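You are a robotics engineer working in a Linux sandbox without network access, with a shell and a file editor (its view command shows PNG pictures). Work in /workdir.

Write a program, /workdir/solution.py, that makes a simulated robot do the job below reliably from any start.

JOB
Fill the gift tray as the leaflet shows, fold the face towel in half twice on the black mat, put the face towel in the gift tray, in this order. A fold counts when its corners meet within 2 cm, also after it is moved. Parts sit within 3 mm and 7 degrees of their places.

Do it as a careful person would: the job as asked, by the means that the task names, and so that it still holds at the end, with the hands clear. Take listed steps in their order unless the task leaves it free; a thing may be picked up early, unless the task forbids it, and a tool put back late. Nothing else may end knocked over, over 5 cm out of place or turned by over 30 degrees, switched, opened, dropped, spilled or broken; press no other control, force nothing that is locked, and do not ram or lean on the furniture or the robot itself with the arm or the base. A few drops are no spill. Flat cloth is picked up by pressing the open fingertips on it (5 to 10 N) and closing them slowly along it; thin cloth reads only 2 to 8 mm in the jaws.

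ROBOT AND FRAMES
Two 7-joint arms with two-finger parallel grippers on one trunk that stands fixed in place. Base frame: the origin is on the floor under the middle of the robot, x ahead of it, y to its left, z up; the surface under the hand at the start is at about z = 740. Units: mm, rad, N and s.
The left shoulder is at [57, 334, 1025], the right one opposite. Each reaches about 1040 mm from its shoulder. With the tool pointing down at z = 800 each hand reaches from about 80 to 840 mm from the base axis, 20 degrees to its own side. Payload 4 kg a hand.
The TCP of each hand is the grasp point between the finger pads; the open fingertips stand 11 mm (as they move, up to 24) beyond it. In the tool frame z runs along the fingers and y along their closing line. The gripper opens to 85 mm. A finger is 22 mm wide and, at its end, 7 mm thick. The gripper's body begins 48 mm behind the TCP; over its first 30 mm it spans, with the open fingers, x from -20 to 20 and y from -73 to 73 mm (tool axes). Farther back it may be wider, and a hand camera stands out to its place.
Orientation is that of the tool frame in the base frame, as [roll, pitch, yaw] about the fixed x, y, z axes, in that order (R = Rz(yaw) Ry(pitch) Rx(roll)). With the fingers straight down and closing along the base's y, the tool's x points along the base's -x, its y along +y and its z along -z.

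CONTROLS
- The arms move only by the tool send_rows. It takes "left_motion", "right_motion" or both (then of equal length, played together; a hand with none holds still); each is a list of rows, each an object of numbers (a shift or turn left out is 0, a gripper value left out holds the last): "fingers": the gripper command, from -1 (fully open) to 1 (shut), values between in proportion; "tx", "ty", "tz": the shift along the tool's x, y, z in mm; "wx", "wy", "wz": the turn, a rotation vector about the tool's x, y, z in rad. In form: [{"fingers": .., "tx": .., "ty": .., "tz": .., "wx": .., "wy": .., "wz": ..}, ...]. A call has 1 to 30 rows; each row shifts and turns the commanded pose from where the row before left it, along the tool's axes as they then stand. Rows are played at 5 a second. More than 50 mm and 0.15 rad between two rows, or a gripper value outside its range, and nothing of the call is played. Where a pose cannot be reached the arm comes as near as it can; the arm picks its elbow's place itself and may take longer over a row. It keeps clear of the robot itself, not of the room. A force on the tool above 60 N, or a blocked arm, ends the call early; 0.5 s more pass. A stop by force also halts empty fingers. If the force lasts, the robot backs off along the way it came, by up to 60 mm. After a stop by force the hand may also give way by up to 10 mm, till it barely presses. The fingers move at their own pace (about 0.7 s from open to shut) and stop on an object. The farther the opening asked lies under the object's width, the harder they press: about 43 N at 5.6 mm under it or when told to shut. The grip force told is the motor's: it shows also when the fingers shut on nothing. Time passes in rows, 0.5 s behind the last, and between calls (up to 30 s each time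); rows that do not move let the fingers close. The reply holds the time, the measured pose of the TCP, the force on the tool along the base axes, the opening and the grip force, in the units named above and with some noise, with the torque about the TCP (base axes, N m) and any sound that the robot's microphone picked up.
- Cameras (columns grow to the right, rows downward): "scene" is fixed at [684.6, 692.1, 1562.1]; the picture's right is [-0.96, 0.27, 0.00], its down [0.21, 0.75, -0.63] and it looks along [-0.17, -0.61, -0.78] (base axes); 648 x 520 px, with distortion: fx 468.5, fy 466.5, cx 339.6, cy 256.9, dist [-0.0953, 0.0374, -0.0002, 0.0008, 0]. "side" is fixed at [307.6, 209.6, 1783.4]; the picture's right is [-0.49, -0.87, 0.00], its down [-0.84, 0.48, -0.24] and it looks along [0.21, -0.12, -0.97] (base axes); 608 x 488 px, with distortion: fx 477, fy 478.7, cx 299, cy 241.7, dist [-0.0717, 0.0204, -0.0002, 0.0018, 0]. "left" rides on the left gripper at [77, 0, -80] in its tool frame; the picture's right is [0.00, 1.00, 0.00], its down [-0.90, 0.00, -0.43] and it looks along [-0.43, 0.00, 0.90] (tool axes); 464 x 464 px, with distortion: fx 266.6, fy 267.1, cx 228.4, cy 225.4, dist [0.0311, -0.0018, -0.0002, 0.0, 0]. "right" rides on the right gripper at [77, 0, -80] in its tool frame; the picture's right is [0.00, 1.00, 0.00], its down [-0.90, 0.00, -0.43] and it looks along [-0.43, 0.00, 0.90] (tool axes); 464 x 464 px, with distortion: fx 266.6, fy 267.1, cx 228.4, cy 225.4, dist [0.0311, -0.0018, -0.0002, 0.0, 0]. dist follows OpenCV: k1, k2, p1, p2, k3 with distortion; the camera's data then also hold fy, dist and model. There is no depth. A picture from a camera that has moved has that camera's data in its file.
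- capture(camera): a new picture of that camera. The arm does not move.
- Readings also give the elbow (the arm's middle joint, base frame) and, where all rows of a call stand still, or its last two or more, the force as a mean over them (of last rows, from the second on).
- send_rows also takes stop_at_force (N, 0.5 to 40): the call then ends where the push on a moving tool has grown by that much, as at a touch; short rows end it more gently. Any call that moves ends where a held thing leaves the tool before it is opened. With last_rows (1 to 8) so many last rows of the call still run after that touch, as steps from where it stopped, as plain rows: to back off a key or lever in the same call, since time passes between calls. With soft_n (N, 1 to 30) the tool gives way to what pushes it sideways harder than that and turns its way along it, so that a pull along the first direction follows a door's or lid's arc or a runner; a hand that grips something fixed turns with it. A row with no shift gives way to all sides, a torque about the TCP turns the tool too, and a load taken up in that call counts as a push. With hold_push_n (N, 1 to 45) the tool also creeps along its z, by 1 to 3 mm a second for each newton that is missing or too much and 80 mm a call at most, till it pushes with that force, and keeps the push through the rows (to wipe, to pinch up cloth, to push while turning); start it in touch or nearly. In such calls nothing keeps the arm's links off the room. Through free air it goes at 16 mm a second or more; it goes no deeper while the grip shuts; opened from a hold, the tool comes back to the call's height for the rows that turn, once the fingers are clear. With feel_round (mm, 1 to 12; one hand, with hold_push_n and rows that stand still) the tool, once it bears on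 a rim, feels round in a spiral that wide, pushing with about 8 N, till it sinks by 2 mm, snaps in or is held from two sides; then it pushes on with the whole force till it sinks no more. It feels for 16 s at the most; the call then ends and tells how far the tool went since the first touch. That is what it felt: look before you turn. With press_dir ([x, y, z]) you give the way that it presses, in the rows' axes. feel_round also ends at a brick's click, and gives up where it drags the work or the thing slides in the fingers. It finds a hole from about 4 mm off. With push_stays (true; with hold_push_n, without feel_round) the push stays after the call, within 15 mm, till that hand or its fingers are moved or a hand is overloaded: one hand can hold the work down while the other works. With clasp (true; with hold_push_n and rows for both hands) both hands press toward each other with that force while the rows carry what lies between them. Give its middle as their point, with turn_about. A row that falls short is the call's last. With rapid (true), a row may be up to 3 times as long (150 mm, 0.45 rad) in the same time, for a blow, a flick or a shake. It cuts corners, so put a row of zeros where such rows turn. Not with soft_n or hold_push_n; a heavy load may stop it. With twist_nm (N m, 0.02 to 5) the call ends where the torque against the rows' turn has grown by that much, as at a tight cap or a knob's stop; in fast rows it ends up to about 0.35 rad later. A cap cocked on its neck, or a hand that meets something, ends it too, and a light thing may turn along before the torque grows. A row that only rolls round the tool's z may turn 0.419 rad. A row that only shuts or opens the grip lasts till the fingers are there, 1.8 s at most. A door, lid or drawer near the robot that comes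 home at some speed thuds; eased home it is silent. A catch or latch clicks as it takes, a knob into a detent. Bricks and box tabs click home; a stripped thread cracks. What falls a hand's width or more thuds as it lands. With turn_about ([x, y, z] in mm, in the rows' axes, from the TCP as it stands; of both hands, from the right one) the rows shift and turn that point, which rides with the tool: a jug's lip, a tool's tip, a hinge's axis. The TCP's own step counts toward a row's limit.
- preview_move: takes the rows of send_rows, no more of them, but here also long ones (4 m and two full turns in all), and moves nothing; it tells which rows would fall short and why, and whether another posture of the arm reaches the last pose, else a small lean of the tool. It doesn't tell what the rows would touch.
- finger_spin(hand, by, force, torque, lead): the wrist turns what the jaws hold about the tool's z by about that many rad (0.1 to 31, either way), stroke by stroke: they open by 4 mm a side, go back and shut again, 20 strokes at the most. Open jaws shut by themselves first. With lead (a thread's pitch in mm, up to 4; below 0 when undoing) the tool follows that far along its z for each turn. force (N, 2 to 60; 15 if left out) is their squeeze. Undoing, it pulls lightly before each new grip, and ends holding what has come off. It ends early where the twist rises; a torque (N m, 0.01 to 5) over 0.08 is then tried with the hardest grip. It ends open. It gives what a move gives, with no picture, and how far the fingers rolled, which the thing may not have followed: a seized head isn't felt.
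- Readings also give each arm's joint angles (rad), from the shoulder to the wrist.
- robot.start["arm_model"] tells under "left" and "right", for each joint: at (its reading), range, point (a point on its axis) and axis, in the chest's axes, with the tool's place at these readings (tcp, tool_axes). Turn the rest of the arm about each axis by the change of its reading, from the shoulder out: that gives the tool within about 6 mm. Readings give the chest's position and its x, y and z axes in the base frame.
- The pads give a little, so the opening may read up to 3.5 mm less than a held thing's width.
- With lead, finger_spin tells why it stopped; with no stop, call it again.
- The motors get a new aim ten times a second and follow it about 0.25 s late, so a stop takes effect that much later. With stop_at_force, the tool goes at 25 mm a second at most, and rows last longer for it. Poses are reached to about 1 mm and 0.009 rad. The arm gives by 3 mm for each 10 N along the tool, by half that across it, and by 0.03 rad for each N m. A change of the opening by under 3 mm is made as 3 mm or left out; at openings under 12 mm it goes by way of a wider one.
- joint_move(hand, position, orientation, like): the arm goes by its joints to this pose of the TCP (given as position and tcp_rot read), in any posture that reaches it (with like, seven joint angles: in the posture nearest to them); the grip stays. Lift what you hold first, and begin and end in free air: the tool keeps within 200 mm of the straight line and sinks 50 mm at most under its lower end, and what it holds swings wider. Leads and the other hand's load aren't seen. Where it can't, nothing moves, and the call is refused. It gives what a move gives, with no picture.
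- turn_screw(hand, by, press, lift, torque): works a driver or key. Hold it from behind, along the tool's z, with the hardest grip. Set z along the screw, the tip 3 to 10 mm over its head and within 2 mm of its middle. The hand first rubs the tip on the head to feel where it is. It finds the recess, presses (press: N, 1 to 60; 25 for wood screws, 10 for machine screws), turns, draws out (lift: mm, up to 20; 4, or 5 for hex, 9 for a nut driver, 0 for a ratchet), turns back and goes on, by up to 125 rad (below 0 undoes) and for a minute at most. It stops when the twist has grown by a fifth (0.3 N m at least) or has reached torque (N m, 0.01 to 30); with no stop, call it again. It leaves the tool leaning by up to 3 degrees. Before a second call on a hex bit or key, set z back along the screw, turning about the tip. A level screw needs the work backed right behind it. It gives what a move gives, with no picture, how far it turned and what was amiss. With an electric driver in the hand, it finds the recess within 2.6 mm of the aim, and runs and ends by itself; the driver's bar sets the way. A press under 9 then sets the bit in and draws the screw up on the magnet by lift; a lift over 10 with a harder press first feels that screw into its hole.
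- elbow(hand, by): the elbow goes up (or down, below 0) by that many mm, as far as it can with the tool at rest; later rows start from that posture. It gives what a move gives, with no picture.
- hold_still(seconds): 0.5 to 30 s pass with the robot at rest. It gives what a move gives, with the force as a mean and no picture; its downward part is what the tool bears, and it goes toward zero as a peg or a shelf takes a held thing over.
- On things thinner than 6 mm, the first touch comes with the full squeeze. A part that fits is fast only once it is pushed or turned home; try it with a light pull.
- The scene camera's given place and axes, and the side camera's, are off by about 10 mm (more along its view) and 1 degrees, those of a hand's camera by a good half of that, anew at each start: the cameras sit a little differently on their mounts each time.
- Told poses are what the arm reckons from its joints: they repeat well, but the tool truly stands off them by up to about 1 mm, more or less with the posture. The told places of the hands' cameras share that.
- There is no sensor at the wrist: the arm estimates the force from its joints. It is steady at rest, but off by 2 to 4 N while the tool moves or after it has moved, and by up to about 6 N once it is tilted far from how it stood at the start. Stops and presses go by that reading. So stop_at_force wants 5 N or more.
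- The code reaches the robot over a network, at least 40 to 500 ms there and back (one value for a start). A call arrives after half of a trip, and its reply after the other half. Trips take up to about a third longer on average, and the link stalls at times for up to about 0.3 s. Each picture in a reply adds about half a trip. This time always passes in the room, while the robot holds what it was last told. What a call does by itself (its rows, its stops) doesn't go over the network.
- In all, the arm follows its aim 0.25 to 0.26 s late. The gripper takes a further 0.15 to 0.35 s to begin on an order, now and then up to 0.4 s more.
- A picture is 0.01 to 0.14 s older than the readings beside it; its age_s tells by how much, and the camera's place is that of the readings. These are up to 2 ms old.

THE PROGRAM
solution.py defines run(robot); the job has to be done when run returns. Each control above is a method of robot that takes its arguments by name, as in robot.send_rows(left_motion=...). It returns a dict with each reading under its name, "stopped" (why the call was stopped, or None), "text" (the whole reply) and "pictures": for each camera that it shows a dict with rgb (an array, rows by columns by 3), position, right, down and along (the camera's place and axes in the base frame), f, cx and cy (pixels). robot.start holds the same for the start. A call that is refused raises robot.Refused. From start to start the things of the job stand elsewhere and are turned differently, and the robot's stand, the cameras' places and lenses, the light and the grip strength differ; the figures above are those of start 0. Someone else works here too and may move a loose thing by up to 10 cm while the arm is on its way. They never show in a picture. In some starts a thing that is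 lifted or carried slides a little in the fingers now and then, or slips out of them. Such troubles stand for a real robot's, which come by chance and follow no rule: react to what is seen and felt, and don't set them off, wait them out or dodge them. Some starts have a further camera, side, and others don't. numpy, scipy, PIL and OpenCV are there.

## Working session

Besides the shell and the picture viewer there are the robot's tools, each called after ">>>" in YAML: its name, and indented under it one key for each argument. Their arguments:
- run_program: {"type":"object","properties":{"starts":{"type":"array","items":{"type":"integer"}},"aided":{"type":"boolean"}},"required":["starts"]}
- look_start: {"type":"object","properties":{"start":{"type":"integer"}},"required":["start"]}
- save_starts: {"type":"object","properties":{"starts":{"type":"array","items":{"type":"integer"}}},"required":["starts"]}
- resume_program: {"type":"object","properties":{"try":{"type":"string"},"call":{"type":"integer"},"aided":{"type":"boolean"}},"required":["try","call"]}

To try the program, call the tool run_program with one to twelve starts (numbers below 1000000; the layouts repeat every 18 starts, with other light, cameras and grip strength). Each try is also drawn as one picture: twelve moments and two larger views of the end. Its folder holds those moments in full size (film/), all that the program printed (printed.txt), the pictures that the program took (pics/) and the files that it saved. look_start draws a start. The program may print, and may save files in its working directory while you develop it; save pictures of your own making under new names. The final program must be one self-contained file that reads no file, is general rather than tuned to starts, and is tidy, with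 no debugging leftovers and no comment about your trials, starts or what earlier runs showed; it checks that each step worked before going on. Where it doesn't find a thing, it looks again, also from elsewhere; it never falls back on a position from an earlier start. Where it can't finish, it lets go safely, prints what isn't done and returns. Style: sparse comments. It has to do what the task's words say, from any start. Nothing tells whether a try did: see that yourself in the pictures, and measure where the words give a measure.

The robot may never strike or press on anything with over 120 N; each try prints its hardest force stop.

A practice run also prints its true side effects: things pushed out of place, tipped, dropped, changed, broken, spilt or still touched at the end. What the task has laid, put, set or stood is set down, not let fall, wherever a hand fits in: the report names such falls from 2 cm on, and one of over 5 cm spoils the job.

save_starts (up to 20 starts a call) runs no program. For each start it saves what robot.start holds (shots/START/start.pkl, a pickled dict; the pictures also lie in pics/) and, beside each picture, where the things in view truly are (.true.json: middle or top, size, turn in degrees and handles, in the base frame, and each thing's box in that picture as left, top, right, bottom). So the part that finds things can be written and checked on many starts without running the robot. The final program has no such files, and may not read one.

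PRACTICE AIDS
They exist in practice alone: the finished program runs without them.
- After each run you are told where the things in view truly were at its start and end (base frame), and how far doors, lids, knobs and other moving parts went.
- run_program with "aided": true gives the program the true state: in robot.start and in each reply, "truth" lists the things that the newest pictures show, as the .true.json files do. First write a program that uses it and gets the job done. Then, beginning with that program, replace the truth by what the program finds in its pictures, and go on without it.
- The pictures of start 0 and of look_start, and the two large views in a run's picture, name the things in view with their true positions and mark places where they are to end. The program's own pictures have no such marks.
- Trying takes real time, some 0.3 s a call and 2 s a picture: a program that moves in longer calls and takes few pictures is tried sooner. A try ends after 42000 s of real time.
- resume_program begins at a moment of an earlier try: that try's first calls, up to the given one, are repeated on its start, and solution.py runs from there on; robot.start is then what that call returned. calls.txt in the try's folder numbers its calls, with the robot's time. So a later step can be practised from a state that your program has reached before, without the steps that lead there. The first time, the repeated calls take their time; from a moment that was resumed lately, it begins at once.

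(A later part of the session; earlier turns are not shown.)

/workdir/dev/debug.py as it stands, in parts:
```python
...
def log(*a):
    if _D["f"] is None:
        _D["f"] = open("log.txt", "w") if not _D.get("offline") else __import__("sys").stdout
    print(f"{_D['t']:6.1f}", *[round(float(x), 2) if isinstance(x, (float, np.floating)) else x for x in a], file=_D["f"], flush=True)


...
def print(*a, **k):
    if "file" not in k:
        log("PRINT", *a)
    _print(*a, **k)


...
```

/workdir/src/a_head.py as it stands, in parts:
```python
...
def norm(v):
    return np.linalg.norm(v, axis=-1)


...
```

```bash
cd /workdir && cat src/f_fill.py; cat dev/debug.py; cat dev/x_cycle.py; cat dev/mk.sh
```

```text
# ---------------------------------------------------------------- filling the tray

CARRY_Z = 845.0     # of a carried part's lowest point


@dataclass(frozen=True)
class Grip:
    side: str
    hand: np.ndarray
    width: float
    swing: float = 0.0      # the turn about the closing line that stands the part up


def hand_at(place, yaw, lean, sway=0.0):
    """A hand that leans about its closing line and sways across it."""
    return np.r_[place, yaw, lean * heading(yaw) + sway * across(heading(yaw))]


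def turned(hand, by, swing=0.0):
    ahead = heading(hand[3])
    return hand_at(hand[:3], hand[3] + by, hand[4:] @ ahead + swing, hand[4:] @ across(ahead))


def cheapest(options):
    return min(options, key=lambda option: option[0], default=(np.inf, None))


class Filler:
    def __init__(self, table):
        self.table, self.hands = table, table.hands
        self.held = self.spot = None

    def fill(self):
        for part in PARTS:
            unsure = False
            for _ in range(16):
                if part in self.table.filled:
                    break
                try:
                    self.advance(part, unsure)
                    unsure = not is_upright(self.table.places[part])
                except Trouble as trouble:
                    print(f"{part.name}: {trouble}")
                    unsure = True
                    self.withdraw(part)
            if part not in self.table.filled:
                raise Trouble(f"the {part.name} is not in its pocket")

    def withdraw(self, part):
        """Bring the hands up after a step has failed, setting down what they still hold."""
        for side in SIDES:
            hands, here = self.hands, self.hands.pose(side)
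            if hands.holds(side):
                self.set_aside(side, part)
            elif here[2] < OVER_Z:
                hands.move({side: at_height(here, OVER_Z)}, step=25)

    def advance(self, part, unsure):
        """Take a part one step nearer to its pocket."""
        table = self.table
        if not unsure:
            table.spot_parts(table.refresh())
        if unsure or part not in table.places:
            table.search(part)
            if self.is_seated(part, table.places[part]):
                table.filled.append(part)
                return
        if self.grip_for_pocket(part) is None:
            self.relay(part)
        if (grip := self.grip_for_pocket(part)) is not None:
            self.insert(part, grip)

    def is_seated(self, part, q):
        miss = q[:3] - self.table.pocket(part)[:3]
        return is_upright(q) and norm(miss[:2]) < 4 and abs(miss[2]) < 6

    # -- choosing a grip

    def cost(self, side, hand, width, part):
        """How awkward a hand's pose is; infinite where it cannot be taken up."""
        if not NEAREST < stretch(side, hand) < REACH:
            return np.inf
        local = gripper_points(width + 20)
        points = to_base(hand, local)
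        leeway = np.clip(5 - self.table.border_gap(points, self.table.places.get(part)).min(), 0, 22)
        gap = min(self.table.gap(points, part, leeway).min(), (points[local[:, 2] > 40, 2] - TABLE_Z).min() - 8)
        roll = SIGN[side] * (hand[3] - azimuth(side, hand))
        return np.inf if gap < 1 else 120 / min(gap, 25) + 15 * leeway + 25 * norm(hand[4:]) ** 2 + 0.6 * abs(roll - 1.2)

    def standing_grips(self, side, part, leans, tips):
        """(cost, grip) for the ways to take a standing part with the fingertips that high up it."""
        q = self.table.places[part]
        ways = [(q[3] + PI / 2, PI, part.box[0]), (q[3], PI, part.box[1])] if part.box else [(0, PI / 12, 2 * part.radius)]
        for (yaw, period, width), lean in product(ways, leans):
            for turn in wrist_yaws(side, q, yaw, period):
                hand = hand_at(to_base(q, (0, 0, tips + tip_length(width))), turn, lean)
                yield self.cost(side, hand, width, part) + 15 * abs(lean), Grip(side, hand, width)

    def fallen_grips(self, side, part):
        """(cost, grip) for the ways to take a fallen part and stand it up, or else only to move it."""
        q = self.table.places[part]
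        turn, middle, hull = turn_of(q), part.middle(q), part.hull(q)
        for top in [turn[:, 2], -turn[:, 2], turn[:, 0], -turn[:, 0]] if part.box else [turn[:, 2]]:
            tilt = np.arccos(np.clip(top[2], -1, 1))
            if part.box and tilt > 1.8:
                continue
            swing = tilt - PI / 2 * (tilt > 2.3)
            point = middle - top * (part.height / 2 - min(0.4 * part.height, 28)) * (tilt < 2.3)
            floor = max(self.table.floor_at(point[:2]), hull[:, 2].min())
            ways = [(swing, swing / 2 + more, 0.0) for more in np.arange(-0.25, 0.26, 0.125)]
            ways += product([0.0], np.arange(-0.75, 0.76, 0.25), [0.0] if part.box else np.arange(-0.5, 0.51, 0.25))
            for yaw, (swing, slant, sway) in product(wrist_yaws(side, middle, angle_of(top), PI / (6 if tilt > 2.9 else 1)), ways):
                sense = np.sign(np.cos(yaw - angle_of(top)) + 1e-6)
                hand = hand_at(point, yaw, -sense * slant, sway)
                width = np.ptp(hull @ turn_of(hand)[:, 1])
                low = to_base(hand, gripper_points(width + 20 * abs(sway)))[:, 2].min()
                hand[:3] = to_base(hand, (0, 0, max(tip_length(width) - 8, (floor + 2 - low) / turn_of(hand)[2, 2])))
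                grip = Grip(side, hand, width, sense * swing)
                if (cost := self.cost(side, hand, width, part)) < np.inf:
                    yield cost + self.placing(part, grip)[0] + 90 * (swing == 0), grip

    def grip_for_pocket(self, part):
        """The right hand's grip, if it can take the part straight from above."""
        q = self.table.places[part]
        if not is_upright(q) or abs(q[2] - TABLE_Z) > 8 or stretch("right", pose(q, OVER_Z)) > REACH - 30:
            return None
        cost, grip = cheapest(option for option in self.standing_grips("right", part, [0.0], part.hold_from)
                              if not part.box or option[1].width == part.box[0])
        return grip if cost < 20 else None

    def free_spot(self, part):
        """Where to stand a part so that both hands can get at it."""
        table = self.table
        spots = Grid(table.mat[:2] + (-165, -300), table.mat[:2] + (130, 260), 12).xy.reshape(-1, 2)
        spots = spots[(np.abs(box_gap(table.mat, MAT_SIZE, spots)) > part.radius + 8)
                      & (box_gap(table.tray, TRAY_SIZE, spots) > 0)]
        room = table.gap(flat(spots, TABLE_Z), part)
        far = np.max([norm(spots - shoulder(side)[:2]) for side in SIDES], 0)
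        edge = np.maximum(table.mat[0] - 100 - spots[:, 0], 0)
        return spots[np.argmax(np.minimum(room, 85) - 0.03 * far - np.maximum(far - 640, 0) - 0.1 * edge)]

    def placing(self, part, grip):
        """(cost, hand's pose) to set a part down at the free spot."""
        spot, options = self.spot, []
        for yaw in wrist_yaws(grip.side, spot, grip.hand[3], PI / 8):
            hand = turned(grip.hand, yaw - grip.hand[3], grip.swing)
            q = carried(self.table.places[part], grip.hand, hand)
            hand[:3] += (part.resting(q, spot, self.table.floor_at(spot)) - q)[:3]
            options.append((self.cost(grip.side, hand, grip.width, part) + abs(yaw - grip.hand[3]), hand))
        return cheapest(options)

    # -- moving a part

    def measure(self, part, grip):
        """Look at a part from the side and then along the grip, and return the grip as it then is."""
        table, side = self.table, grip.side
        before = table.places[part]
        aside = SIGN[side] * (1.4 if SIGN[side] * (grip.hand[3] - azimuth(side, grip.hand)) < 1.4 else -1.4)
        views = table.views_round(side, part.middle(before)[:2], grip.hand[3] + np.array([aside, 0]))
        spins = np.arange(-0.3, 0.31, 0.1) if part.box and is_upright(before) else [0]
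        score, q = max((best_shift(views, part, before + [0, 0, 0, spin, 0, 0], 21, 3) for spin in spins),
                       key=lambda item: item[0])
        if is_upright(q) and abs(q[2] - TABLE_Z) < 4:
            q[2] = table.floor_at(q[:2])
        q, share = max((fit_part(views, part, start) for start in (before, best_shift(views, part, q, 3, 1)[1])),
                       key=lambda item: item[1])
        last = min(best_shift(views[-1:], part, q, 3, 3)[0], best_shift(views, part, q, 3, 3)[0])
        log("measure", side, part.name, score, share, last, q, error(part, q))  #D
        if share < 0.3 or last < 0.12:
            raise Trouble("it is not where it was")
        table.places[part] = q
        shift = part.middle(q) - part.middle(before)
        spin = q[3] - before[3] if is_upright(q) else 0.0
        return replace(grip, hand=turned(grip.hand + np.r_[shift, 0, 0, 0], spin))

    def take(self, part, grip):
        """Close the fingers on a part. It is then noted where it is in the hand."""
        side, hands, q = grip.side, self.hands, self.table.places[part]
        fingers = to_base(grip.hand, gripper_points(grip.width + 20))[:, 2].min()
        over = raised(grip.hand, part.hull(q)[:, 2].max() + 10 - fingers)
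        hands.move({side: [at_height(grip.hand, max(OVER_Z, over[2])), over]}, {side: grip.width + 20})
        if hands.move({side: grip.hand}, step=5, stop_at_force=7):
            raise Trouble("something is in the fingers' way")
        hands.settle(side, grip.hand)
        hands.grip({side: 0})
        log("   took", hands.width(side), hands.read(side, "grip_force"))  #D
        if abs(hands.width(side) - grip.width + 1) > (3.5 if is_upright(q) else 9):
            hands.grip({side: min(grip.width + 25, OPEN)})
            raise Trouble("the fingers did not close on it")
        self.held = carried(q, hands.pose(side), np.zeros(6))
        if not part.box or is_upright(q):
            self.held[1] -= part.middle(self.held)[1]

    def held_pose(self, side):
        return carried(self.held, np.zeros(6), self.hands.pose(side))

    def carry(self, side, part, goal):
        """Lift the held part, take it across and bring it down to the hand's goal."""
        hands = self.hands
        drop = max(-part.hull(carried(self.held, np.zeros(6), q * [0, 0, 0, 1, 1, 1]))[:, 2].min()
                   for q in (hands.pose(side), goal))
        try:
            hands.travel({side: goal}, CARRY_Z + drop)
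            test_drop(self, side, part)  #D
        except Slip:
            self.table.places[part] = pose(hands.pose(side), TABLE_Z)
            raise

    def set_down(self, side, part, goal):
        hands, width = self.hands, self.hands.width(side)
        self.carry(side, part, raised(goal, 22))
        hands.move({side: raised(goal, -12)}, step=3.5, stop_at_force=5)
        log("   down", hands.pose(side) - goal)  #D
        q = self.held_pose(side)
        hands.grip({side: width + 20}, 2)
        hands.move({side: at_height(hands.pose(side), OVER_Z)}, step=25)
        xy = part.middle(q)[:2]
        if part.box and abs(turn_of(q)[2, 1]) < 0.2:
            q = pose(xy, 0, angle_of(turn_of(q)[:, 1]) - PI / 2)
        self.table.places[part] = pose(xy, self.table.floor_at(xy), q[3]) if is_upright(q) else q

    def set_aside(self, side, part):
        self.table.places[part], self.spot = self.held_pose(side), self.free_spot(part)
        goal = self.placing(part, Grip(side, self.hands.pose(side), self.hands.width(side)))[1]
        try:
            self.table.make_room(side, goal)
            self.set_down(side, part, goal)
        except Slip as slip:
            print(f"{part.name}: {slip}")

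    def relay(self, part):
        """Stand a part where the right hand can take it from above."""
        self.spot = self.free_spot(part)
        if is_upright(self.table.places[part]):
            options = [option for side in SIDES for option in
                       self.standing_grips(side, part, np.arange(-0.6, 0.61, 0.1), max(20, part.height - 58))]
        else:
            options = [option for side in SIDES for option in self.fallen_grips(side, part)]
        cost, grip = cheapest(options)
        log("relay", part.name, cost, grip and (grip.side, grip.hand, grip.swing))  #D
        if cost == np.inf:
            raise Trouble("neither hand can get at it")
        self.table.make_room(grip.side, self.spot)
        grip = self.measure(part, grip)
        goal = self.placing(part, grip)[1]
        self.take(part, grip)
        self.set_down(grip.side, part, goal)

    def pocket_yaw(self, part):
        """The hand's yaw over a pocket: jaws across the row, and if it may be, the camera over the empty ones."""
        pocket = self.table.pocket(part)

        def cost(yaw):
            hand = pose(pocket, pocket[2] + part.hold_from + 22, yaw)
            gap = self.table.border_gap(to_base(hand, gripper_points(50))).min()
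            return max(25 - gap, 0) + 5 * (np.cos(yaw - pocket[3] - PI / 2) < 0)

        return min(wrist_yaws("right", pocket, pocket[3] + PI / 2, PI), key=cost)

    def over_pocket(self, part, height):
        """The right hand's pose that holds the part's foot that high over the floor of its pocket."""
        pocket = self.table.pocket(part)
        hand = np.r_[0, 0, 0, self.pocket_yaw(part), pocket[4:]]
        hand[:3] = to_base(pocket, (0, 0, height)) - to_base(hand, self.held[:3])
        return hand

    def aim(self, part):
        """Look at the held part and the tray. False if the tray is not where the hand is."""
        view, q = self.hands.look("right"), self.held_pose("right")
        log("   held", error(part, q))  #D
        hull = part.hull(q)
        before = self.table.pocket(part)
        seen = self.table.follow_tray(view, [np.vstack([hull, hull - (0, 0, 6)])])
        return seen and norm(self.table.pocket(part)[:2] - before[:2]) < 4

    def approach(self, part):
        """Bring the held part just over its pocket."""
        for _ in range(3):
            self.table.make_room("right", self.table.pocket(part))
            self.carry("right", part, self.over_pocket(part, CARRY_Z - self.table.pocket(part)[2]))
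            if self.aim(part):
                self.hands.move({"right": self.over_pocket(part, POCKET_DEPTH + 14)}, step=25)
                return self.hands.settle("right", self.over_pocket(part, POCKET_DEPTH + 10))
            self.table.find_tray_again()
        raise Trouble("the tray does not stay in its place")

    def sink(self, part):
        """Lower the held part until it bears on something, and return its height over the pocket's floor."""
        here, home = self.hands.pose("right"), self.over_pocket(part, 0)
        self.hands.move({"right": at_height(here, home[2] - 7)}, step=3, stop_at_force=6)
        log("   in", self.hands.pose("right") - home, self.hands.read("right", "ft_force"))  #D
        return self.hands.pose("right")[2] - home[2]

    def insert(self, part, grip):
        table, hands = self.table, self.hands
        self.take(part, self.measure(part, grip))
        for feel in (False, True):
            self.approach(part)
            height = self.sink(part)
            if feel and height > 14:
                hands.play({"right": [hands.pose("right")] * 5}, hold_push_n=8, feel_round=4)
                height = self.sink(part)
            if -5 < height <= 14:
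                break
        else:
            raise Trouble("it does not go into its pocket")
        hands.grip({"right": grip.width + 14}, 2)
        hands.move({"right": at_height(hands.pose("right"), OVER_Z)}, step=25)
        table.places[part] = table.pocket(part)
        view = hands.look("right")
        table.follow_tray(view, [part.hull(table.places[part])])
        if not table.sits(part, [view]):
            raise Trouble("it does not sit in its pocket")
        table.filled.append(part)

# ---- development logging
import time as _time, json as _json
np.set_printoptions(precision=2, suppress=True, linewidth=250)
_D = {"truth": {}, "t": 0, "n": 0, "f": None, "t0": _time.time()}


def log(*a):
    if _D["f"] is None:
        _D["f"] = open("log.txt", "w") if not _D.get("offline") else __import__("sys").stdout
    print(f"{_D['t']:6.1f}", *[round(float(x), 2) if isinstance(x, (float, np.floating)) else x for x in a], file=_D["f"], flush=True)


def _take_truth(reply):
    _D["t"] = reply.get("t", _D["t"])
    for t in reply.get("truth", []) or []:
        _D["truth"][t["name"] + ("_top" if "top" in t else "")] = t


def log_call(hands, paths, k, options):
    r = hands.readings
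    _D["n"] += 1
    _take_truth(r)
    with open("moves.txt", "a") as f:
        for s, p in paths.items():
            print(_D["n"], r["t"], s, hands.pose(s), "miss", hands.pose(s) - p[k], "w", r[s + "_grip_width"], r[s + "_grip_force"], "F", r[s + "_ft_force"], "j7", r[s + "_joint angles"][6], options, (r["stopped"] or "")[:90], file=f)
    if r["stopped"] and "as was asked" not in r["stopped"]:
        log("STOP", r["stopped"][:200])
    for l in r["text"].split("\n"):
        if any(w in l.lower() for w in ("sound", "thud", "fell short", "short", "click")):
            log("TEXT", l[:250])


def log_capture(hands, side, reply):
    _D["n"] += 1
    _take_truth(reply)
    with open("shots.jsonl", "a") as f:
        print(_json.dumps({"n": _D["n"], "t": _D["t"], "side": side, "mount": hands.mount[side].tolist(), "hand": hands.pose(side).tolist(), "width": hands.width(side), "truth": _D["truth"]}), file=f)


def error(part, q):
    t = _D["truth"].get(part.name)
    if t is None or q is None:
        return ""
    e = to_base(q, (0, 0, part.height / 2)) - t["centre"]
    return f"err {e.round(1)} tilt {t['tilt']}" + (f" dyaw {np.rad2deg(wrap(q[3] - np.deg2rad(t['yaw']) - PI / 2, PI)):.1f}" if part.box else "")


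_print = print
def print(*a, **k):
    if "file" not in k:
        log("PRINT", *a)
    _print(*a, **k)


def tray_error(q):
    T = _D["truth"]
    if "gift tray" not in T or q is None:
        return ""
    t = T["gift tray"]
    return f"err {(q[:3] - t['centre'] - [0, 0, 15]).round(1)} {np.rad2deg(wrap(q[3] - np.deg2rad(t['yaw']) - PI / 2, PI)):.1f}"


def in_hand(view, part, q, hand):
    f, share = fit_part([view], part, q, (0.5, 0.5, 4, 0.01, 0.01, 0.01))
    return to_local(hand, f[:3]) - to_local(hand, q[:3]), share, error(part, q)


def test_drop(filler, side, part):
    pass


def towel_truth(hands=None):
    if hands is not None:
        r = hands.robot.capture(camera="scene")
        _take_truth(r)
        with open("shots.jsonl", "a") as f:
            print(_json.dumps({"n": 0, "t": _D["t"], "side": "scene", "mount": [0] * 6, "hand": [0] * 6, "width": 85, "truth": _D["truth"]}), file=f)
    t = _D["truth"].get("face towel")
    if t is None:
        return ""
    c = np.array(t["own_corners"])
    return f"TRUE {c.astype(int).tolist()} open {t['lies_open']} top {t['top_z']} sides {norm(c - np.roll(c, -1, 0)).round().astype(int).tolist()}".replace(", ", ",")


def corner_truth(corner):
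    t = _D["truth"].get("face towel")
    if t is None:
        return ""
    c = np.array(t["own_corners"])
    i = norm(c[:, :2] - corner.place).argmin()
    return f"nearest {'ABCD'[i]} off {(corner.place - c[i, :2]).round()} z {c[i, 2]}"


Corner.__repr__ = lambda c: f"<{c.place[0]:.0f},{c.place[1]:.0f} @{np.rad2deg(angle_of(c.inward)):.0f} f{c.flaw:.1f}>"


def side_look(towel, side, xy, yaw, z=850, lean=0.6):
    """dev: an oblique picture of the cloth at xy"""
    q = hand_at(np.r_[np.asarray(xy) - 150 * heading(yaw), z], nearest_yaw(side, xy, yaw), lean)
    towel.hands.travel({side: q}, 900, {side: OPEN}, 80)
    towel.hands.look(side)
    towel.hands.move({side: at_height(q, 950) * [1, 1, 1, 1, 0, 0]}, slack=80)


def fold_truth():
    t = _D["truth"].get("face towel")
    if t is None:
        return ""
    c = np.array(t["own_corners"])
    d = norm(c[:, None, :2] - c[None, :, :2])
    return f"AB {d[0,1]:.0f} CD {d[2,3]:.0f} AD {d[0,3]:.0f} BC {d[1,2]:.0f} AC {d[0,2]:.0f} BD {d[1,3]:.0f} B-A {(c[1]-c[0]).astype(int)} C-D {(c[2]-c[3]).astype(int)} D-A {(c[3]-c[0]).astype(int)}"


def layers(folds=None, outline=None):
    """dev: corners relative to the bottom layer's, bottom to top, in the packet's axes (back, left)"""
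    t = _D["truth"].get("face towel")
    if t is None:
        return ""
    c = np.array(t["own_corners"])
    if folds == 1 or "order" not in _D:
        order = _D.get("flat_order", [0, 1, 2, 3])
        _D["order"] = order
    c = c[_D["order"]]
    axes = np.eye(2)
    if outline is not None:
        ways, size = outline.axes()
        left = ways[size.argmax()]
        left = left * np.sign((outline.centre - c[0, :2]) @ left)
        axes = np.array([-across(left), left])
    rel = lambda p, o: "(%d %d %d)" % tuple(np.round(np.r_[axes @ (p - o)[:2], (p - o)[2]]))
    if folds == 1:
        return f"R {rel(c[1], c[0])} L {rel(c[2], c[3])}"
    d = norm(c[:, None, :2] - c[None, :, :2])
    return f"{c[0].astype(int)} " + " ".join(rel(p, c[0]) for p in c[1:]) + f" MAX {d.max():.0f}"


def note_order():
    t = _D["truth"].get("face towel")
    if t is not None:
        c = np.array(t["own_corners"])[:, :2]
        _D["flat_order"] = list(np.argsort(angle_of(c - c.mean(0))))

import os as _os
START = int(_os.getcwd().split("start")[-1]) if "start" in _os.getcwd() else 0
VARIANTS = [{"inner": (36.0, 52.0), "angle": 0.0, "tilt": 0.05}, {"inner": (36.0, 44.0), "angle": 0.65, "tilt": 0.05}]
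CYCLES, CAP = 3, 620


def close_views(self, side):
    c = np.array(_D["truth"]["face towel"]["own_corners"]).mean(0)[:2]
    yaw = angle_of(self.place - c)
    for z, back in ((850, -50), (830, 75)):
        yaws = wrist_yaws(side, c, yaw)
        goal = self.table.outlook(side, c, z, yaws[0] if len(yaws) else yaw, back)
        self.table.make_room(side, goal)
        self.hands.travel({side: goal}, 850 if back > 0 else 900, {side: OPEN}, 80)
        self.hands.look(side)
        log("CLOSE", side, back)


def _finish(self):
    self.table.refresh()
    self.table.cloth = np.zeros((0, 2))
    t0, cycle = _D["t"], 0
    while cycle < CYCLES and (_D["t"] < t0 + CAP or self.folds) and _D["t"] < t0 + CAP + 200:
        CARRY.update(VARIANTS[(START + cycle) % len(VARIANTS)])
        try:
            folds, before = self.folds, self.place
            done = self.advance()
            if self.folds == 2 and not done:
                log("VARIANT", (START + cycle) % len(VARIANTS))
                close_views(self, "left" if folds == 1 else "right")
            if done:
                log("DONE")
                cycle, self.folds = cycle + 1, 0
        except Trouble as trouble:
            print("face towel:", trouble)
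            self.cloth.let_go()


Folder.finish = _finish
_advance = Filler.advance
def _adv(self, part, unsure):
    if _D["t"] > 800:
        self.table.filled.append(part)
        return
    return _advance(self, part, unsure)
Filler.advance = _adv
#!/bin/bash
# mk.sh [extra files]: development build;  mk.sh final: clean build
cd /workdir
if [ "$1" = final ]; then cat src/*.py | grep -v '#D$' > solution.py; else cat src/*.py dev/debug.py "$@" > solution.py; fi
python -m py_compile solution.py && rm -rf __pycache__
```

```bash
cd /workdir && for s in 14 4 2; do echo "=== $s"; grep -vE "^ *[0-9.]+ (spot|tray|measure|   took|   held|   in|   sits|calibrated|relay|   down)" runs/029_start$s/log.txt | grep -E "PRINT|tail|corner (left|right)|STRIP|PACKET|DONE|diagonal|edge|flat\?|pinch" | cut -c1-210 | awk '!seen[substr($0,8,40)]++' | head -70; done
```

```text
=== 14
 354.1 corner left <318,182 @-1 f2.5> <314,185 @-1 f1.6> nearest A off [-61.  35.] z 745.0
 361.1    pinch left [338.  178.4 771.9] [-0. -0.] 772.9 w 4.4 24.8 gap 124.13
 374.1 tail [451.5  208.72] 169.27 <455,206 @112 f1.3> TRUE [[234,318,743],[455,207,745],[259,332,749],[286,371,968]] open 0.33 top 968.0 sides [247,233,224,237]
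 390.6 corner left <455,206 @112 f1.3> <455,203 @110 f1.8> nearest B off [ 0. -4.] z 745.0
 397.7    pinch left [451.7 227.  768.7] [-0.    0.01] 769.9 w 4.4 24.3 gap 128.31
 412.9 tail [330.59 106.12] 112.37 <333,102 @122 f4.5> TRUE [[386,449,743],[323,426,941],[467,236,745],[333,106,747]] open 0.42 top 954.0 sides [209,309,187,347]
 427.9 corner left <333,102 @122 f4.5> <331,103 @115 f7.2> nearest D off [-1. -3.] z 747.0
 439.7    pinch left [317.8 123.4 771.7] [-0. -0.] 772.7 w 6.8 12.4 gap 144.5
 454.7 tail [420.1 137.1] 112.05 <417,134 @84 f2.8> TRUE [[375,255,745],[419,135,761],[241,432,788],[313,425,937]] open 0.35 top 958.0 sides [129,347,166,264]
 463.2 PRINT face towel: its corners do not come apart
 477.2 corner left <418,132 @86 f1.7> <414,129 @83 f1.1> nearest B off [-5. -6.] z 760.0
 484.5    pinch left [421.3 153.  768.2] [-0.  0.] 769.2 w 3.6 24.8 gap 92.07
 499.5 tail [482.36 140.97] 95.13 <483,145 @132 f6.6> TRUE [[268,361,743],[318,407,967],[282,263,745],[476,135,764]] open 0.35 top 967.0 sides [234,267,233,308]
 501.7 corner right <483,145 @132 f6.6> <483,130 @130 f10.4> nearest D off [ 7. -5.] z 764.0
 507.5 PRINT face towel: it slipped out of the fingers
 528.7 corner left <425,417 @-111 f2.3> <424,421 @-109 f4.1> nearest A off [12. 20.] z 747.0
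 540.2    pinch left [418.6 396.9 771.7] [ 0.   -0.01] 771.1 w 8.4 13.2 gap 4.34
 554.7 tail [405.07 269.15] 241.65 <406,268 @115 f24.8> TRUE [[311,409,936],[315,450,787],[304,466,820],[409,269,745]] open 0.15 top 962.0 sides [155,38,235,256]
 569.4 corner left <406,268 @115 f24.8> <413,269 @98 f4.5> nearest D off [ 2. -6.] z 761.0
 577.4    pinch left [408.5 299.2 763.8] [ 0.   -0.01] 766.3 w 5.2 24.8 gap 54.31
 592.2 tail [463.34 138.85] 99.42 <464,135 @109 f1.5> TRUE [[342,267,745],[465,136,747],[348,385,744],[313,427,943]] open 0.39 top 963.0 sides [180,275,206,256]
 596.2 corner right <464,135 @109 f1.5> <464,135 @108 f0.7> nearest B off [-1. -1.] z 747.0
 603.9    pinch right [460.5 159.2 768.8] [-0. -0.] 768.8 w 5.2 14.8 gap 115.41
 611.2 diagonal 381.4 [ 0.1 -1.3  0.2] [-0.9 -0.7 -0.7] TRUE [[387,121,810],[378,-10,988],[435,254,821],[391,404,987]] open 0.28 top 1008.0 sides [221,318,228,334]
 629.3 corner left <382,229 @0 f6.5> <376,231 @2 f4.6> nearest C off [-44. -10.] z 746.0
 637.4    pinch left [398.9 222.1 769.7] [0. 0.] 770.3 w 12.4 23.7 gap 135.92
 643.1 edge 268.61 [-0.9 -4.9  1.1] [0.4 3.5 0.3] TRUE [[511,30,827],[510,46,1031],[508,381,1020],[536,380,796]] open 0.15 top 1042.0 sides [205,335,226,352]
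 664.0    flat? [<291,34 @50 f2.3>, <542,39 @134 f4.2>, <533,392 @-135 f0.1>, <283,384 @-42 f1.6>] [ 0.31  2.71 -0.65  0.04] 1.01 [-12.2   18.48]
 667.3 corner left <533,392 @-135 f0.1> <536,394 @-135 f0.0> nearest D off [-0. -2.] z 743.0
 674.3    pinch left [521.6 373.3 766.6] [0. 0.] 767.4 w 4.8 17.4 gap 26.68
 677.5 corner right <542,39 @134 f4.2> <542,40 @134 f0.9> nearest A off [1. 1.] z 745.0
 685.7    pinch right [529.4  60.8 769. ] [-0.  0.] 769.7 w 4.4 24.6 gap 43.13
 710.5 STRIP [129.49 371.73] 360.93 [126.22 126.47] 0.95 R (4 -7 11) L (-6 -13 10)
 729.4    pinch left [354.5 373.8 765.1] [-0.  -0.1] 769.0 w 8.4 13.0 gap 4.48
 754.5 PACKET [128.  185.6] 185.17 [127.53 128.  ] 0.98 [306  52 745] (3 -7 5) (-4 -8 10) (0 5 28) MAX 14
 771.1    pinch right [336.8  59.3 770.1] [-0.    0.28] 774.5 w 14.4 22.0 gap 72.22
 771.1    pinched [316  50 752] (-2 8 3) (-7 0 17) (-6 27 35) MAX 28
 810.7 PACKET [133.26 185.73] 185.48 [130.02 121.02] 0.94 [ 562 -128  750] (3 -11 0) (4 -14 5) (4 1 26) MAX 15
 810.7 DONE
 818.7    flat? [<371,-202 @11 f1.6>, <482,-278 @103 f2.7>, <569,-109 @-158 f5.1>, <471,-47 @-76 f3.5>] [-114.84 -160.27 -134.23 -166.37] 0.28 [  48.81 -352.48]
 839.2    pinch left [ 444.  -223.3  779. ] [-0. -0.] 782.6 w 11.6 24.9 gap 11.86
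 865.7 corner left <374,250 @-106 f3.6> <369,253 @-104 f3.2> nearest C off [-56.  96.] z 773.0
 873.8    pinch left [366.1 227.8 771.2] [-0. -0.] 772.3 w 6.0 10.7 gap 142.25
 886.9 tail [444.94 217.54] 179.79 <465,224 @154 f2.3> TRUE [[380,199,745],[464,223,745],[348,465,930],[355,456,872]] open 0.41 top 957.0 sides [87,326,59,288]
 902.7 corner left <465,224 @154 f2.3> <466,223 @153 f1.0> nearest B off [2. 0.] z 745.0
 909.9    pinch left [443.4 230.7 768.5] [-0.  0.] 769.6 w 4.4 20.3 gap 141.78
 924.1 tail [440.18 138.1 ] 106.38 <441,135 @112 f1.8> TRUE [[418,354,762],[301,415,942],[321,246,745],[441,135,745]] open 0.34 top 955.0 sides [223,260,163,221]
 939.5 corner left <441,135 @112 f1.8> <442,133 @112 f1.5> nearest D off [ 1. -3.] z 745.0
 946.7    pinch left [437.  156.7 768.3] [-0.  0.] 768.9 w 4.4 17.8 gap 115.97
 961.9 tail [383.77 122.62] 110.41 <385,121 @116 f0.9> TRUE [[397,252,745],[386,122,745],[315,292,765],[325,427,941]] open 0.37 top 953.0 sides [130,185,222,272]
=== 4
  49.9 PRINT face cream jar: it slipped out of the fingers
 403.1 corner left <510,216 @-37 f2.2> <507,220 @-33 f3.4> nearest A off [-22.  65.] z 745.0
 412.1    pinch left [524.2 200.6 771.7] [-0. -0.] 772.2 w 5.5 27.1 gap 199.16
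 424.7 tail [594.58 253.76] 175.07 <594,251 @103 f1.2> TRUE [[382,386,743],[593,253,745],[427,379,749],[432,433,925]] open 0.31 top 954.0 sides [249,208,184,195]
 441.7 corner left <594,251 @103 f1.2> <595,250 @104 f1.6> nearest B off [ 1. -3.] z 745.0
 449.6    pinch left [593.5 274.2 768.6] [-0.  0.] 769.7 w 4.3 20.2 gap 133.63
 465.2 tail [473.97 134.27] 102.13 <474,133 @114 f15.0> TRUE [[497,439,743],[473,463,940],[622,283,745],[477,134,750]] open 0.42 top 953.0 sides [200,304,208,306]
 468.1 corner right <474,133 @114 f15.0> <463,130 @78 f18.9> nearest D off [-14.  -4.] z 750.0
 476.7    pinch right [469.3 160.3 768.1] [-0.  0.] 769.9 w 8.1 26.8 gap 231.71
 483.6 diagonal 381.1 [ 0.  -0.6  0.7] [ 0.   1.1 -1.7] TRUE [[560,248,805],[551,384,986],[575,89,842],[552,-26,975]] open 0.27 top 1006.0 sides [227,329,177,323]
 501.1 corner left <530,249 @-13 f1.1> <529,250 @-14 f0.4> nearest A off [-2.  1.] z 747.0
 509.4    pinch left [551.8 240.  769. ] [-0.  0.] 769.4 w 4.1 22.3 gap 174.4
 515.5 edge 311.5 [ 0.1 -1.9 -0.3] [-0.2  0.7 -0.6] TRUE [[675,298,1037],[683,250,786],[735,-14,869],[693,-38,1019]] open 0.14 top 1047.0 sides [256,282,158,337]
 537.0 corner left <704,267 @-141 f1.5> <701,267 @-141 f1.0> nearest B off [1. 4.] z 754.0
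 546.1    pinch left [685.8 248.  768.6] [-0.  0.] 769.3 w 5.2 26.8 gap 52.74
 549.9 corner right <628,-83 @122 f3.1> <628,-84 @121 f1.0> nearest C off [-0. -2.] z 745.0
 557.6    pinch right [620.8 -60.4 768.4] [-0.01  0.  ] 769.3 w 4.3 18.5 gap 74.2
 563.5 edge 312.2 [ 1.4 -0.2 -1. ] [-0.6 -0.7 -1.3] TRUE [[655,306,801],[674,301,1032],[681,-45,1023],[674,-46,801]] open 0.14 top 1038.0 sides [232,346,222,353]
 581.4    flat? [<431,-43 @43 f2.9>, <687,-51 @135 f1.9>, <682,310 @-131 f2.1>, <425,304 @-44 f2.4>] [ 5.63 11.    6.6  -2.95] 1.04 [-18.77  -0.46]
 584.9 corner left <682,310 @-131 f2.1> <682,311 @-132 f1.8> nearest A off [0. 2.] z 745.0
 593.8    pinch left [669.6 289.4 768.5] [-0.  0.] 769.5 w 4.3 26.4 gap 69.62
 597.1 corner right <687,-51 @135 f1.9> <683,-50 @133 f1.0> nearest D off [-1. -2.] z 749.0
 605.5    pinch right [670.2 -29.4 768.4] [-0. -0.] 768.7 w 4.3 21.5 gap 68.62
 629.5 STRIP [131.97 369.67] 363.26 [123.63 126.41] 0.95 R (5 -6 4) L (2 -13 15)
 638.2    pinch left [498.  292.8 767.2] [ 0.01 -0.1 ] 770.3 w 8.4 15.4 gap 108.92
 662.6 PACKET [133.81 183.48] 180.56 [131.2  132.44] 0.95 [453 -30 747] (6 -5 3) (9 -9 8) (3 1 23) MAX 13
 680.4    pinch right [490.  -22.9 769.3] [-0.01  0.28] 774.1 w 13.9 26.5 gap 51.29
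 680.4    pinched [460 -18 763] (6 -10 -2) (8 -8 6) (4 6 29) MAX 16
 722.7 PACKET [185.   133.11] 179.8 [130.24 129.55] 0.92 [ 709 -325  750] (2 -6 4) (9 -4 10) (12 0 25) MAX 12
 722.7 DONE
 749.8    pinch right [ 567.5 -296.7  779.6] [ 0. -0.] 781.4 w 10.4 25.7 gap 15.13
 781.9 corner left <570,277 @-153 f2.9> <569,279 @-154 f2.2> nearest D off [13. 86.] z 745.0
 790.3    pinch left [549.5 265.7 771.2] [-0.01  0.  ] 772.4 w 8.4 20.1 gap 155.59
 803.0 tail [499.88 209.05] 164.15 <502,209 @129 f20.8> TRUE [[547,432,866],[436,416,897],[616,272,745],[504,209,750]] open 0.39 top 957.0 sides [116,276,129,255]
 819.6 corner left <502,209 @129 f20.8> <503,209 @129 f18.3> nearest D off [-1.  0.] z 750.0
 826.8    pinch left [481.5 220.5 771.3] [-0.  0.] 772.4 w 8.7 16.1 gap 199.97
 842.8 tail [570.8  218.34] 149.49 <569,217 @99 f16.4> TRUE [[529,275,745],[517,220,752],[367,484,857],[445,454,947]] open 0.23 top 953.0 sides [57,321,123,283]
 860.6 corner left <569,217 @99 f16.4> <593,237 @162 f6.0> nearest A off [ 64. -38.] z 745.0
 877.3    pinch left [569.6 236.  775.7] [0. 0.] 775.2 w 8.1 13.3 gap 167.57
 891.8 tail [511.26 211.72] 162.91 <494,206 @68 f2.0> TRUE [[425,498,888],[470,501,868],[536,229,746],[519,231,748]] open 0.34 top 959.0 sides [49,305,17,316]
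 901.1 PRINT face towel: its corners do not come apart
 915.5 corner left <611,262 @166 f2.1> <611,269 @170 f1.0> nearest C off [75. 40.] z 746.0
 923.6    pinch left [586.9 268.6 771.4] [0. 0.] 772.3 w 9.3 26.3 gap 151.91
 936.9 tail [582.58 217.76] 145.05 <588,217 @143 f2.0> TRUE [[587,219,745],[462,268,748],[494,486,894],[468,438,837]] open 0.34 top 955.0 sides [134,264,79,266]
 953.0 corner left <588,217 @143 f2.0> <586,219 @145 f0.9> nearest A off [ 1. -0.] z 745.0
 961.6    pinch left [564.7 229.3 768.8] [-0. -0.] 769.0 w 4.9 18.2 gap 182.88
 976.7 tail [584.21 145.87] 76.66 <584,143 @114 f0.9> TRUE [[448,459,941],[460,453,743],[584,145,745],[560,334,747]] open 0.4 top 954.0 sides [198,332,191,257]
 980.7 corner right <584,143 @114 f0.9> <584,143 @115 f0.9> nearest C off [-0. -2.] z 745.0
 989.3    pinch right [577.9 167.2 768.5] [ 0. -0.] 769.6 w 4.9 16.7 gap 149.33
 996.2 diagonal 379.9 [ 0.2 -0.7 -0.5] [ 1.9  0.4 -0.3] TRUE [[525,387,986],[578,255,807],[528,-25,984],[549,111,804]] open 0.32 top 999.0 sides [229,335,227,331]
1021.5 corner left <684,394 @-80 f6.5> <684,397 @-81 f7.4> nearest A off [-4. -1.] z 743.0
1029.3    pinch left [687.6 373.  769.2] [ 0. -0.] 768.7 w 4.9 26.6 gap 48.0
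1032.1 corner right <498,106 @11 f1.8> <498,107 @11 f1.3> nearest D off [-2. -1.] z 745.0
1041.3    pinch right [521.1 116.4 768.3] [ 0. -0.] 769.3 w 4.3 26.9 gap 190.07
1047.8 edge 312.4 [ 1.3  0.4 -1.3] [-0.1  1.  -0.3] TRUE [[672,306,1025],[680,292,822],[669,-35,799],[676,-41,1026]] open 0.14 top 1041.0 sides [204,328,227,347]
1070.2 corner left <432,310 @-50 f2.9> <432,309 @-50 f2.0> nearest A off [-2.  2.] z 745.0
1077.5    pinch left [445.3 288.  768.5] [0. 0.] 769.5 w 4.9 16.2 gap 132.14
1081.5 corner right <438,-48 @49 f4.4> <434,-46 @44 f5.2> nearest D off [-2.  0.] z 745.0
1091.4    pinch right [449.6 -26.5 768.3] [0. 0.] 768.6 w 4.9 17.1 gap 83.63
1098.1 edge 313.6 [ 1.6 -0.8  0.6] [-0.1  0.9 -0.2] TRUE [[673,306,1023],[696,297,803],[686,-53,800],[676,-45,1025]] open 0.13 top 1041.0 sides [221,350,225,351]
1121.8    flat? [<434,-43 @40 f4.7>, <689,-56 @133 f2.8>, <689,308 @-131 f1.8>, <438,306 @-45 f5.3>] [ 5.72 14.01  1.03 -0.77] 1.04 [-12.55  -1.39]
1125.2 corner left <689,308 @-131 f1.8> <685,308 @-131 f1.3> nearest B off [1. 5.] z 757.0
1133.2    pinch left [673.8 286.4 768.6] [-0. -0.] 769.6 w 5.2 26.7 gap 66.6
1136.6 corner right <689,-56 @133 f2.8> <688,-55 @132 f2.5> nearest C off [-0. -2.] z 745.0
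1144.2    pinch right [675.3 -34.3 768.1] [-0. -0.] 768.8 w 4.3 26.6 gap 64.79
1150.0 edge 311.9 [ 0.6 -0.5  0.4] [ 1.2  0.3 -1.1] TRUE [[684,313,798],[675,297,1036],[681,-43,1024],[676,-44,800]] open 0.16 top 1039.0 sides [239,340,224,357]
1167.8    flat? [<430,-47 @45 f2.5>, <690,-49 @134 f3.2>, <686,315 @-132 f2.9>, <426,304 @-43 f4.4>] [10.22 14.23 10.06  1.76] 1.05 [-16.89   0.46]
1171.2 corner left <426,304 @-43 f4.4> <427,305 @-45 f1.8> nearest B off [-2.  2.] z 745.0
1178.7    pinch left [441.3 285.2 768.6] [0. 0.] 769.2 w 4.3 27.0 gap 134.8
1181.9 corner right <430,-47 @45 f2.5> <427,-44 @43 f1.8> nearest C off [-2. -2.] z 754.0
=== 2
 333.0 PRINT serum bottle: it slipped out of the fingers
 516.1 corner left <524,105 @156 f7.0> <528,93 @152 f12.5> nearest C off [  4. -75.] z 746.0
 528.2    pinch left [505.1  95.2 769.5] [ 0. -0.] 769.6 w 7.6 19.9 gap 96.02
 542.8 tail [450.51 130.4 ] 199.26 <452,126 @115 f2.6> TRUE [[452,129,745],[336,312,745],[266,303,900],[351,282,743]] open 0.28 top 963.0 sides [217,170,180,183]
 556.4 corner left <452,126 @115 f2.6> <454,126 @115 f1.8> nearest A off [ 1. -4.] z 745.0
 563.6    pinch left [446.9 148.6 768.5] [-0.  0.] 769.3 w 4.3 21.6 gap 103.07
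 579.8 tail [390.11 -20.99] 76.32 <391,-22 @120 f10.0> TRUE [[324,316,941],[368,173,790],[390,-21,753],[416,224,743]] open 0.33 top 954.0 sides [213,199,247,237]
 582.5 corner right <391,-22 @120 f10.0> <390,-28 @117 f7.0> nearest C off [ 0. -7.] z 753.0
 596.1    pinch right [380.7  -5.2 769.9] [-0.  0.] 769.7 w 5.9 19.3 gap 119.95
 602.7 diagonal 381.4 [-0.2  1.1  1.1] [ 0.   0.3 -1.2] TRUE [[403,300,986],[400,164,808],[381,-110,984],[425,22,802]] open 0.27 top 999.0 sides [224,326,229,334]
 620.7 corner left <343,152 @-8 f1.3> <342,154 @-9 f1.4> nearest B off [-2.  1.] z 745.0
 629.2    pinch left [365.3 145.5 768.9] [0. 0.] 770.4 w 4.0 32.1 gap 123.62
 635.6 edge 310.2 [-0.3 -1.1  1.1] [ 0.2  2.6 -1.8] TRUE [[520,256,797],[524,246,1025],[517,-95,1026],[511,-86,827]] open 0.1 top 1039.0 sides [228,341,199,343]
 660.1    flat? [<295,-111 @53 f4.9>, <538,-96 @136 f2.5>, <530,254 @-131 f1.2>, <283,239 @-42 f2.7>] [-6.27 -0.34 -2.06  0.62] 0.99 [-13.17  -1.75]
 663.7 corner left <530,254 @-131 f1.2> <533,258 @-130 f1.1> nearest A off [-1. -3.] z 743.0
 671.1    pinch left [521.9 236.8 766.5] [-0.01  0.  ] 767.4 w 4.3 30.1 gap 46.5
 673.9 corner right <538,-96 @136 f2.5> <545,-98 @136 f2.6> nearest D off [ 1. -3.] z 745.0
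 681.3    pinch right [531.3 -77.7 768.7] [-0.  0.] 769.1 w 4.3 30.2 gap 31.93
 704.0 STRIP [129.25 369.06] 359.2 [126.39 123.17] 0.95 R (10 -3 17) L (0 -7 13)
 713.6    pinch left [358.9 232.4 767.5] [ 0.  -0.1] 769.1 w 10.6 33.3 gap 37.11
 739.6 PACKET [131.52 180.81] 179.2 [129.81 129.85] 0.96 [309 -92 746] (4 -3 5) (-1 -2 11) (-6 11 25) MAX 17
 756.5    pinch right [338.3 -81.1 769.6] [-0.    0.28] 774.3 w 13.5 26.4 gap 38.61
 756.5    pinched [317 -81 752] (-1 1 4) (-4 -6 34) (-8 7 36) MAX 14
 789.0 PACKET [184.8  133.65] 183.66 [130.16 131.78] 0.97 [ 320 -268  750] (3 -19 -1) (-1 -15 7) (1 -12 24) MAX 19
 789.0 DONE
 796.8    flat? [<370,-391 @78 f2.4>, <520,-304 @158 f4.8>, <463,-183 @-105 f0.8>, <302,-279 @-13 f2.4>] [ -76.3  -216.93  -62.93 -219.22] 0.29 [ -10.82 -362.87]
 817.2    pinch left [ 356.3 -317.   782.5] [ 0. -0.] 784.6 w 10.6 34.9 gap 23.54
 845.0 corner left <383,163 @-116 f3.2> <377,171 @-117 f3.1> nearest C off [ 89. 106.] z 745.0
 856.9    pinch left [372.9 146.3 781.6] [ 0. -0.] 778.5 w 8.2 20.1 gap 122.41
 870.9 PRINT face towel: the right hand fell short of its aim
 897.7 corner left <332,181 @-75 f2.5> <335,183 @-72 f3.6> nearest C off [-30. 157.] z 747.0
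 907.4    pinch left [338.5 158.7 777.7] [-0. -0.] 777.8 w 7.9 22.6 gap 110.07
 925.6 PRINT face towel: it is not to be seen
 948.2 corner left <490,-2 @153 f2.1> <493,-1 @150 f1.4> nearest D off [ 0. -2.] z 745.0
 955.7    pinch left [471.4   7.2 773.5] [-0. -0.] 775.2 w 11.2 36.5 gap 79.84
 970.5 tail [398.78  72.89] 162.07 <383,67 @69 f2.6> TRUE [[284,117,745],[382,67,750],[304,310,938],[297,310,944]] open 0.33 top 956.0 sides [110,317,9,278]
 983.9 corner left <383,67 @69 f2.6> <379,67 @68 f3.8> nearest B off [-2. -2.] z 752.0
 990.9    pinch left [394.6  86.4 771.7] [-0. -0.] 772.0 w 7.3 21.0 gap 157.94
1005.9 tail [437.3    9.12] 89.16 <438,6 @101 f1.7> TRUE [[287,277,743],[326,314,943],[325,140,745],[438,7,745]] open 0.44 top 955.0 sides [207,264,175,309]
1010.2 corner right <438,6 @101 f1.7> <438,5 @102 f1.5> nearest D off [ 0. -2.] z 745.0
1017.2    pinch right [437.1  30.1 768.1] [-0.  0.] 768.9 w 4.3 28.5 gap 115.94
1024.0 diagonal 381.4 [-0.8  0.2  0.7] [ 1.   0.  -2.6] TRUE [[391,167,813],[404,299,988],[413,22,811],[377,-111,986]] open 0.35 top 1000.0 sides [220,329,223,328]
1043.2 corner left <393,182 @-17 f2.6> <392,183 @-16 f1.2> nearest A off [-3.  1.] z 750.0
1052.1    pinch left [415.  172.9 768.7] [ 0. -0.] 770.2 w 4.3 36.5 gap 96.07
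1058.3 edge 306.6 [-1.5 -4.  -0.4] [ 0.6  4.7 -2.8] TRUE [[525,236,1036],[528,247,797],[520,-104,824],[513,-94,1027]] open 0.14 top 1040.0 sides [239,352,203,330]
1078.1    flat? [<291,-109 @49 f2.7>, <534,-100 @132 f3.3>, <532,251 @-131 f1.0>, <285,239 @-44 f1.3>] [-6.22  0.91 -2.51 -1.2 ] 1.0 [-14.34  -3.55]
1081.7 corner left <532,251 @-131 f1.0> <535,255 @-131 f1.3> nearest B off [-1. -1.] z 744.0
1090.8    pinch left [522.3 233.9 766.8] [-0.  0.] 767.4 w 4.0 32.5 gap 46.5
1093.9 corner right <534,-100 @132 f3.3> <541,-102 @133 f1.3> nearest C off [ 1. -3.] z 745.0
1102.3    pinch right [529.4 -80.8 768.4] [-0.  0.] 769.0 w 4.3 28.6 gap 28.5
1129.5 STRIP [129.24 370.32] 358.9 [126.64 121.64] 0.95 R (6 -3 17) L (0 -9 10)
1140.5    pinch left [361.  231.4 767.4] [ 0.  -0.1] 769.1 w 8.9 36.5 gap 37.11
1164.6 PACKET [131.2  184.52] 181.24 [127.36 126.42] 0.94 [310 -92 745] (3 -3 6) (0 -7 11) (-5 6 17) MAX 14
1184.8    pinch right [318.6 -85.8 769.9] [0.17 0.22] 773.4 w 7.9 35.6 gap 62.11
1184.8    pinched [320 -79 751] (4 -6 9) (1 -6 13) (-9 2 29) MAX 15
1218.5 PACKET [142.35 192.49] 183.18 [126.53 136.58] 0.89 [ 324 -275  754] (-5 -15 0) (-2 -17 6) (-8 -8 17) MAX 17
1242.1 PACKET [143.26 187.56] 181.96 [128.2 140.5] 0.91 [ 317 -295  753] (-5 -15 -2) (-2 -16 4) (-7 -8 15) MAX 16
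1264.8 PACKET [143.73 187.36] 182.05 [128.49 141.29] 0.91 [ 317 -294  753] (-4 -15 -2) (-1 -15 4) (-6 -9 15) MAX 15
1287.4 PACKET [143.89 186.6 ] 182.09 [128.34 141.47] 0.91 [ 318 -294  753] (-4 -15 -2) (-1 -16 4) (-6 -9 15) MAX 16
1310.0 PACKET [143.51 187.08] 182.02 [128.59 141.31] 0.91 [ 318 -294  753] (-4 -15 -2) (-1 -16 4) (-6 -9 15) MAX 16
1332.6 PACKET [143.7  187.42] 182.58 [128.23 141.04] 0.91 [ 318 -294  752] (-4 -15 -1) (-1 -16 5) (-6 -9 16) MAX 16
```

```bash
cd /workdir && cat dev/t_at.py; ls runs/029_start14 runs/029_start14/pics | head -30; nproc; free -g; df -h . | tail -1
```

```text
# t_at.py RUN:t,t,t ... : crops round the towel with true corners
exec(open('/workdir/dev/lab.py').read())
size=int(os.environ.get('SZ',380)); cols=int(os.environ.get('COLS',4)); span=float(os.environ.get('SPAN',260))
ims=[]
for arg in sys.argv[1:]:
    run,_,sel=arg.partition(':'); S=shots(run)
    for t in sel.split(','):
        side=t[-1] if t[-1] in 'lrs' else 'lrs'; t=float(t.rstrip('lrs'))
        s=min((s for s in S if s['side'][0] in side),key=lambda s:abs(s['t']-t)); v=View(pic(s['file']),np.array(s['mount']),s['width'])
        tw=s['truth']['face towel']; C=np.array(tw['own_corners'],float); c=(C.mean(0)+tw['centre'])/2
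        uv=v.project(c); n=min(span*v.lens[0,0]/((c-v.eye)@v.axes[2]),460); k=size/n; sg=1 if s['side']=='scene' else -1
        uv=np.clip(uv,n/2,np.array(v.val.shape[::-1])-n/2)
        M=np.array([[sg*k,0,size/2-sg*k*uv[0]],[0,sg*k,size/2-sg*k*uv[1]]])
        im=cv2.warpAffine(cv2.imread(s['file']),M,(size,size),flags=cv2.INTER_CUBIC)
        for i,p in enumerate(v.project(C)):
            p=np.round(M@np.r_[p,1]).astype(int); cv2.circle(im,tuple(p),2,(0,0,255),-1); cv2.putText(im,'ABCD'[i],tuple(p+[3,-3]),0,0.4,(255,0,0),1,cv2.LINE_AA)
        ims.append(tag(im,f"{run.split('start')[-1]} {s['t']:.0f}{s['side'][0]}"))
sheet(ims,cols); print(len(ims))
runs/029_start14:
calls.txt
film
film.png
log.txt
moves.txt
pics
printed.txt
shots.jsonl
solution.py

runs/029_start14/pics:
000_left.json
000_left.png
000_right.json
000_right.png
000_scene.json
000_scene.png
000_side.json
000_side.png
004_left.json
004_left.png
005_right.json
005_right.png
008_left.json
008_left.png
009_right.json
009_right.png
011_left.json
011_left.png
2
               total        used        free      shared  buff/cache   available
Mem:               3           0           3           0           0           3
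Swap:              0           0           0
/dev/vda        252G  2.5G   79G   4% /
```

```bash
cd /workdir && cat > dev/t_tail.py <<'EOF'
import re,glob,json,numpy as np
rows=[]
for f in sorted(glob.glob('runs/02[1-9]*/log.txt'))+sorted(glob.glob('runs/03*/log.txt')):
    prev=None
    for l in open(f):
        m=re.match(r'\s*([\d.]+) tail \[(.*?)\] ([-\d.]+) (\S+.*?) TRUE (\[\[.*?\]\])',l)
        if m:
            c=np.array(json.loads(m[5])); tip=np.array(m[2].split(),float)
            h=c[:,2].argmax(); t=np.linalg.norm(c[:,:2]-tip,axis=1)
            rows.append((float(m[3]),f.split('/')[1],m[1],c[h,2],(t.argmin()-h)%4,round(t.min()),m[4][-8:], 'second' if prev and float(m[1])-prev<50 else 'first'))
            prev=float(m[1])
for r in sorted(rows): print(*r)
EOF
python dev/t_tail.py | awk '{print}' | column -c 200
```

```text
bash: column: command not found
```

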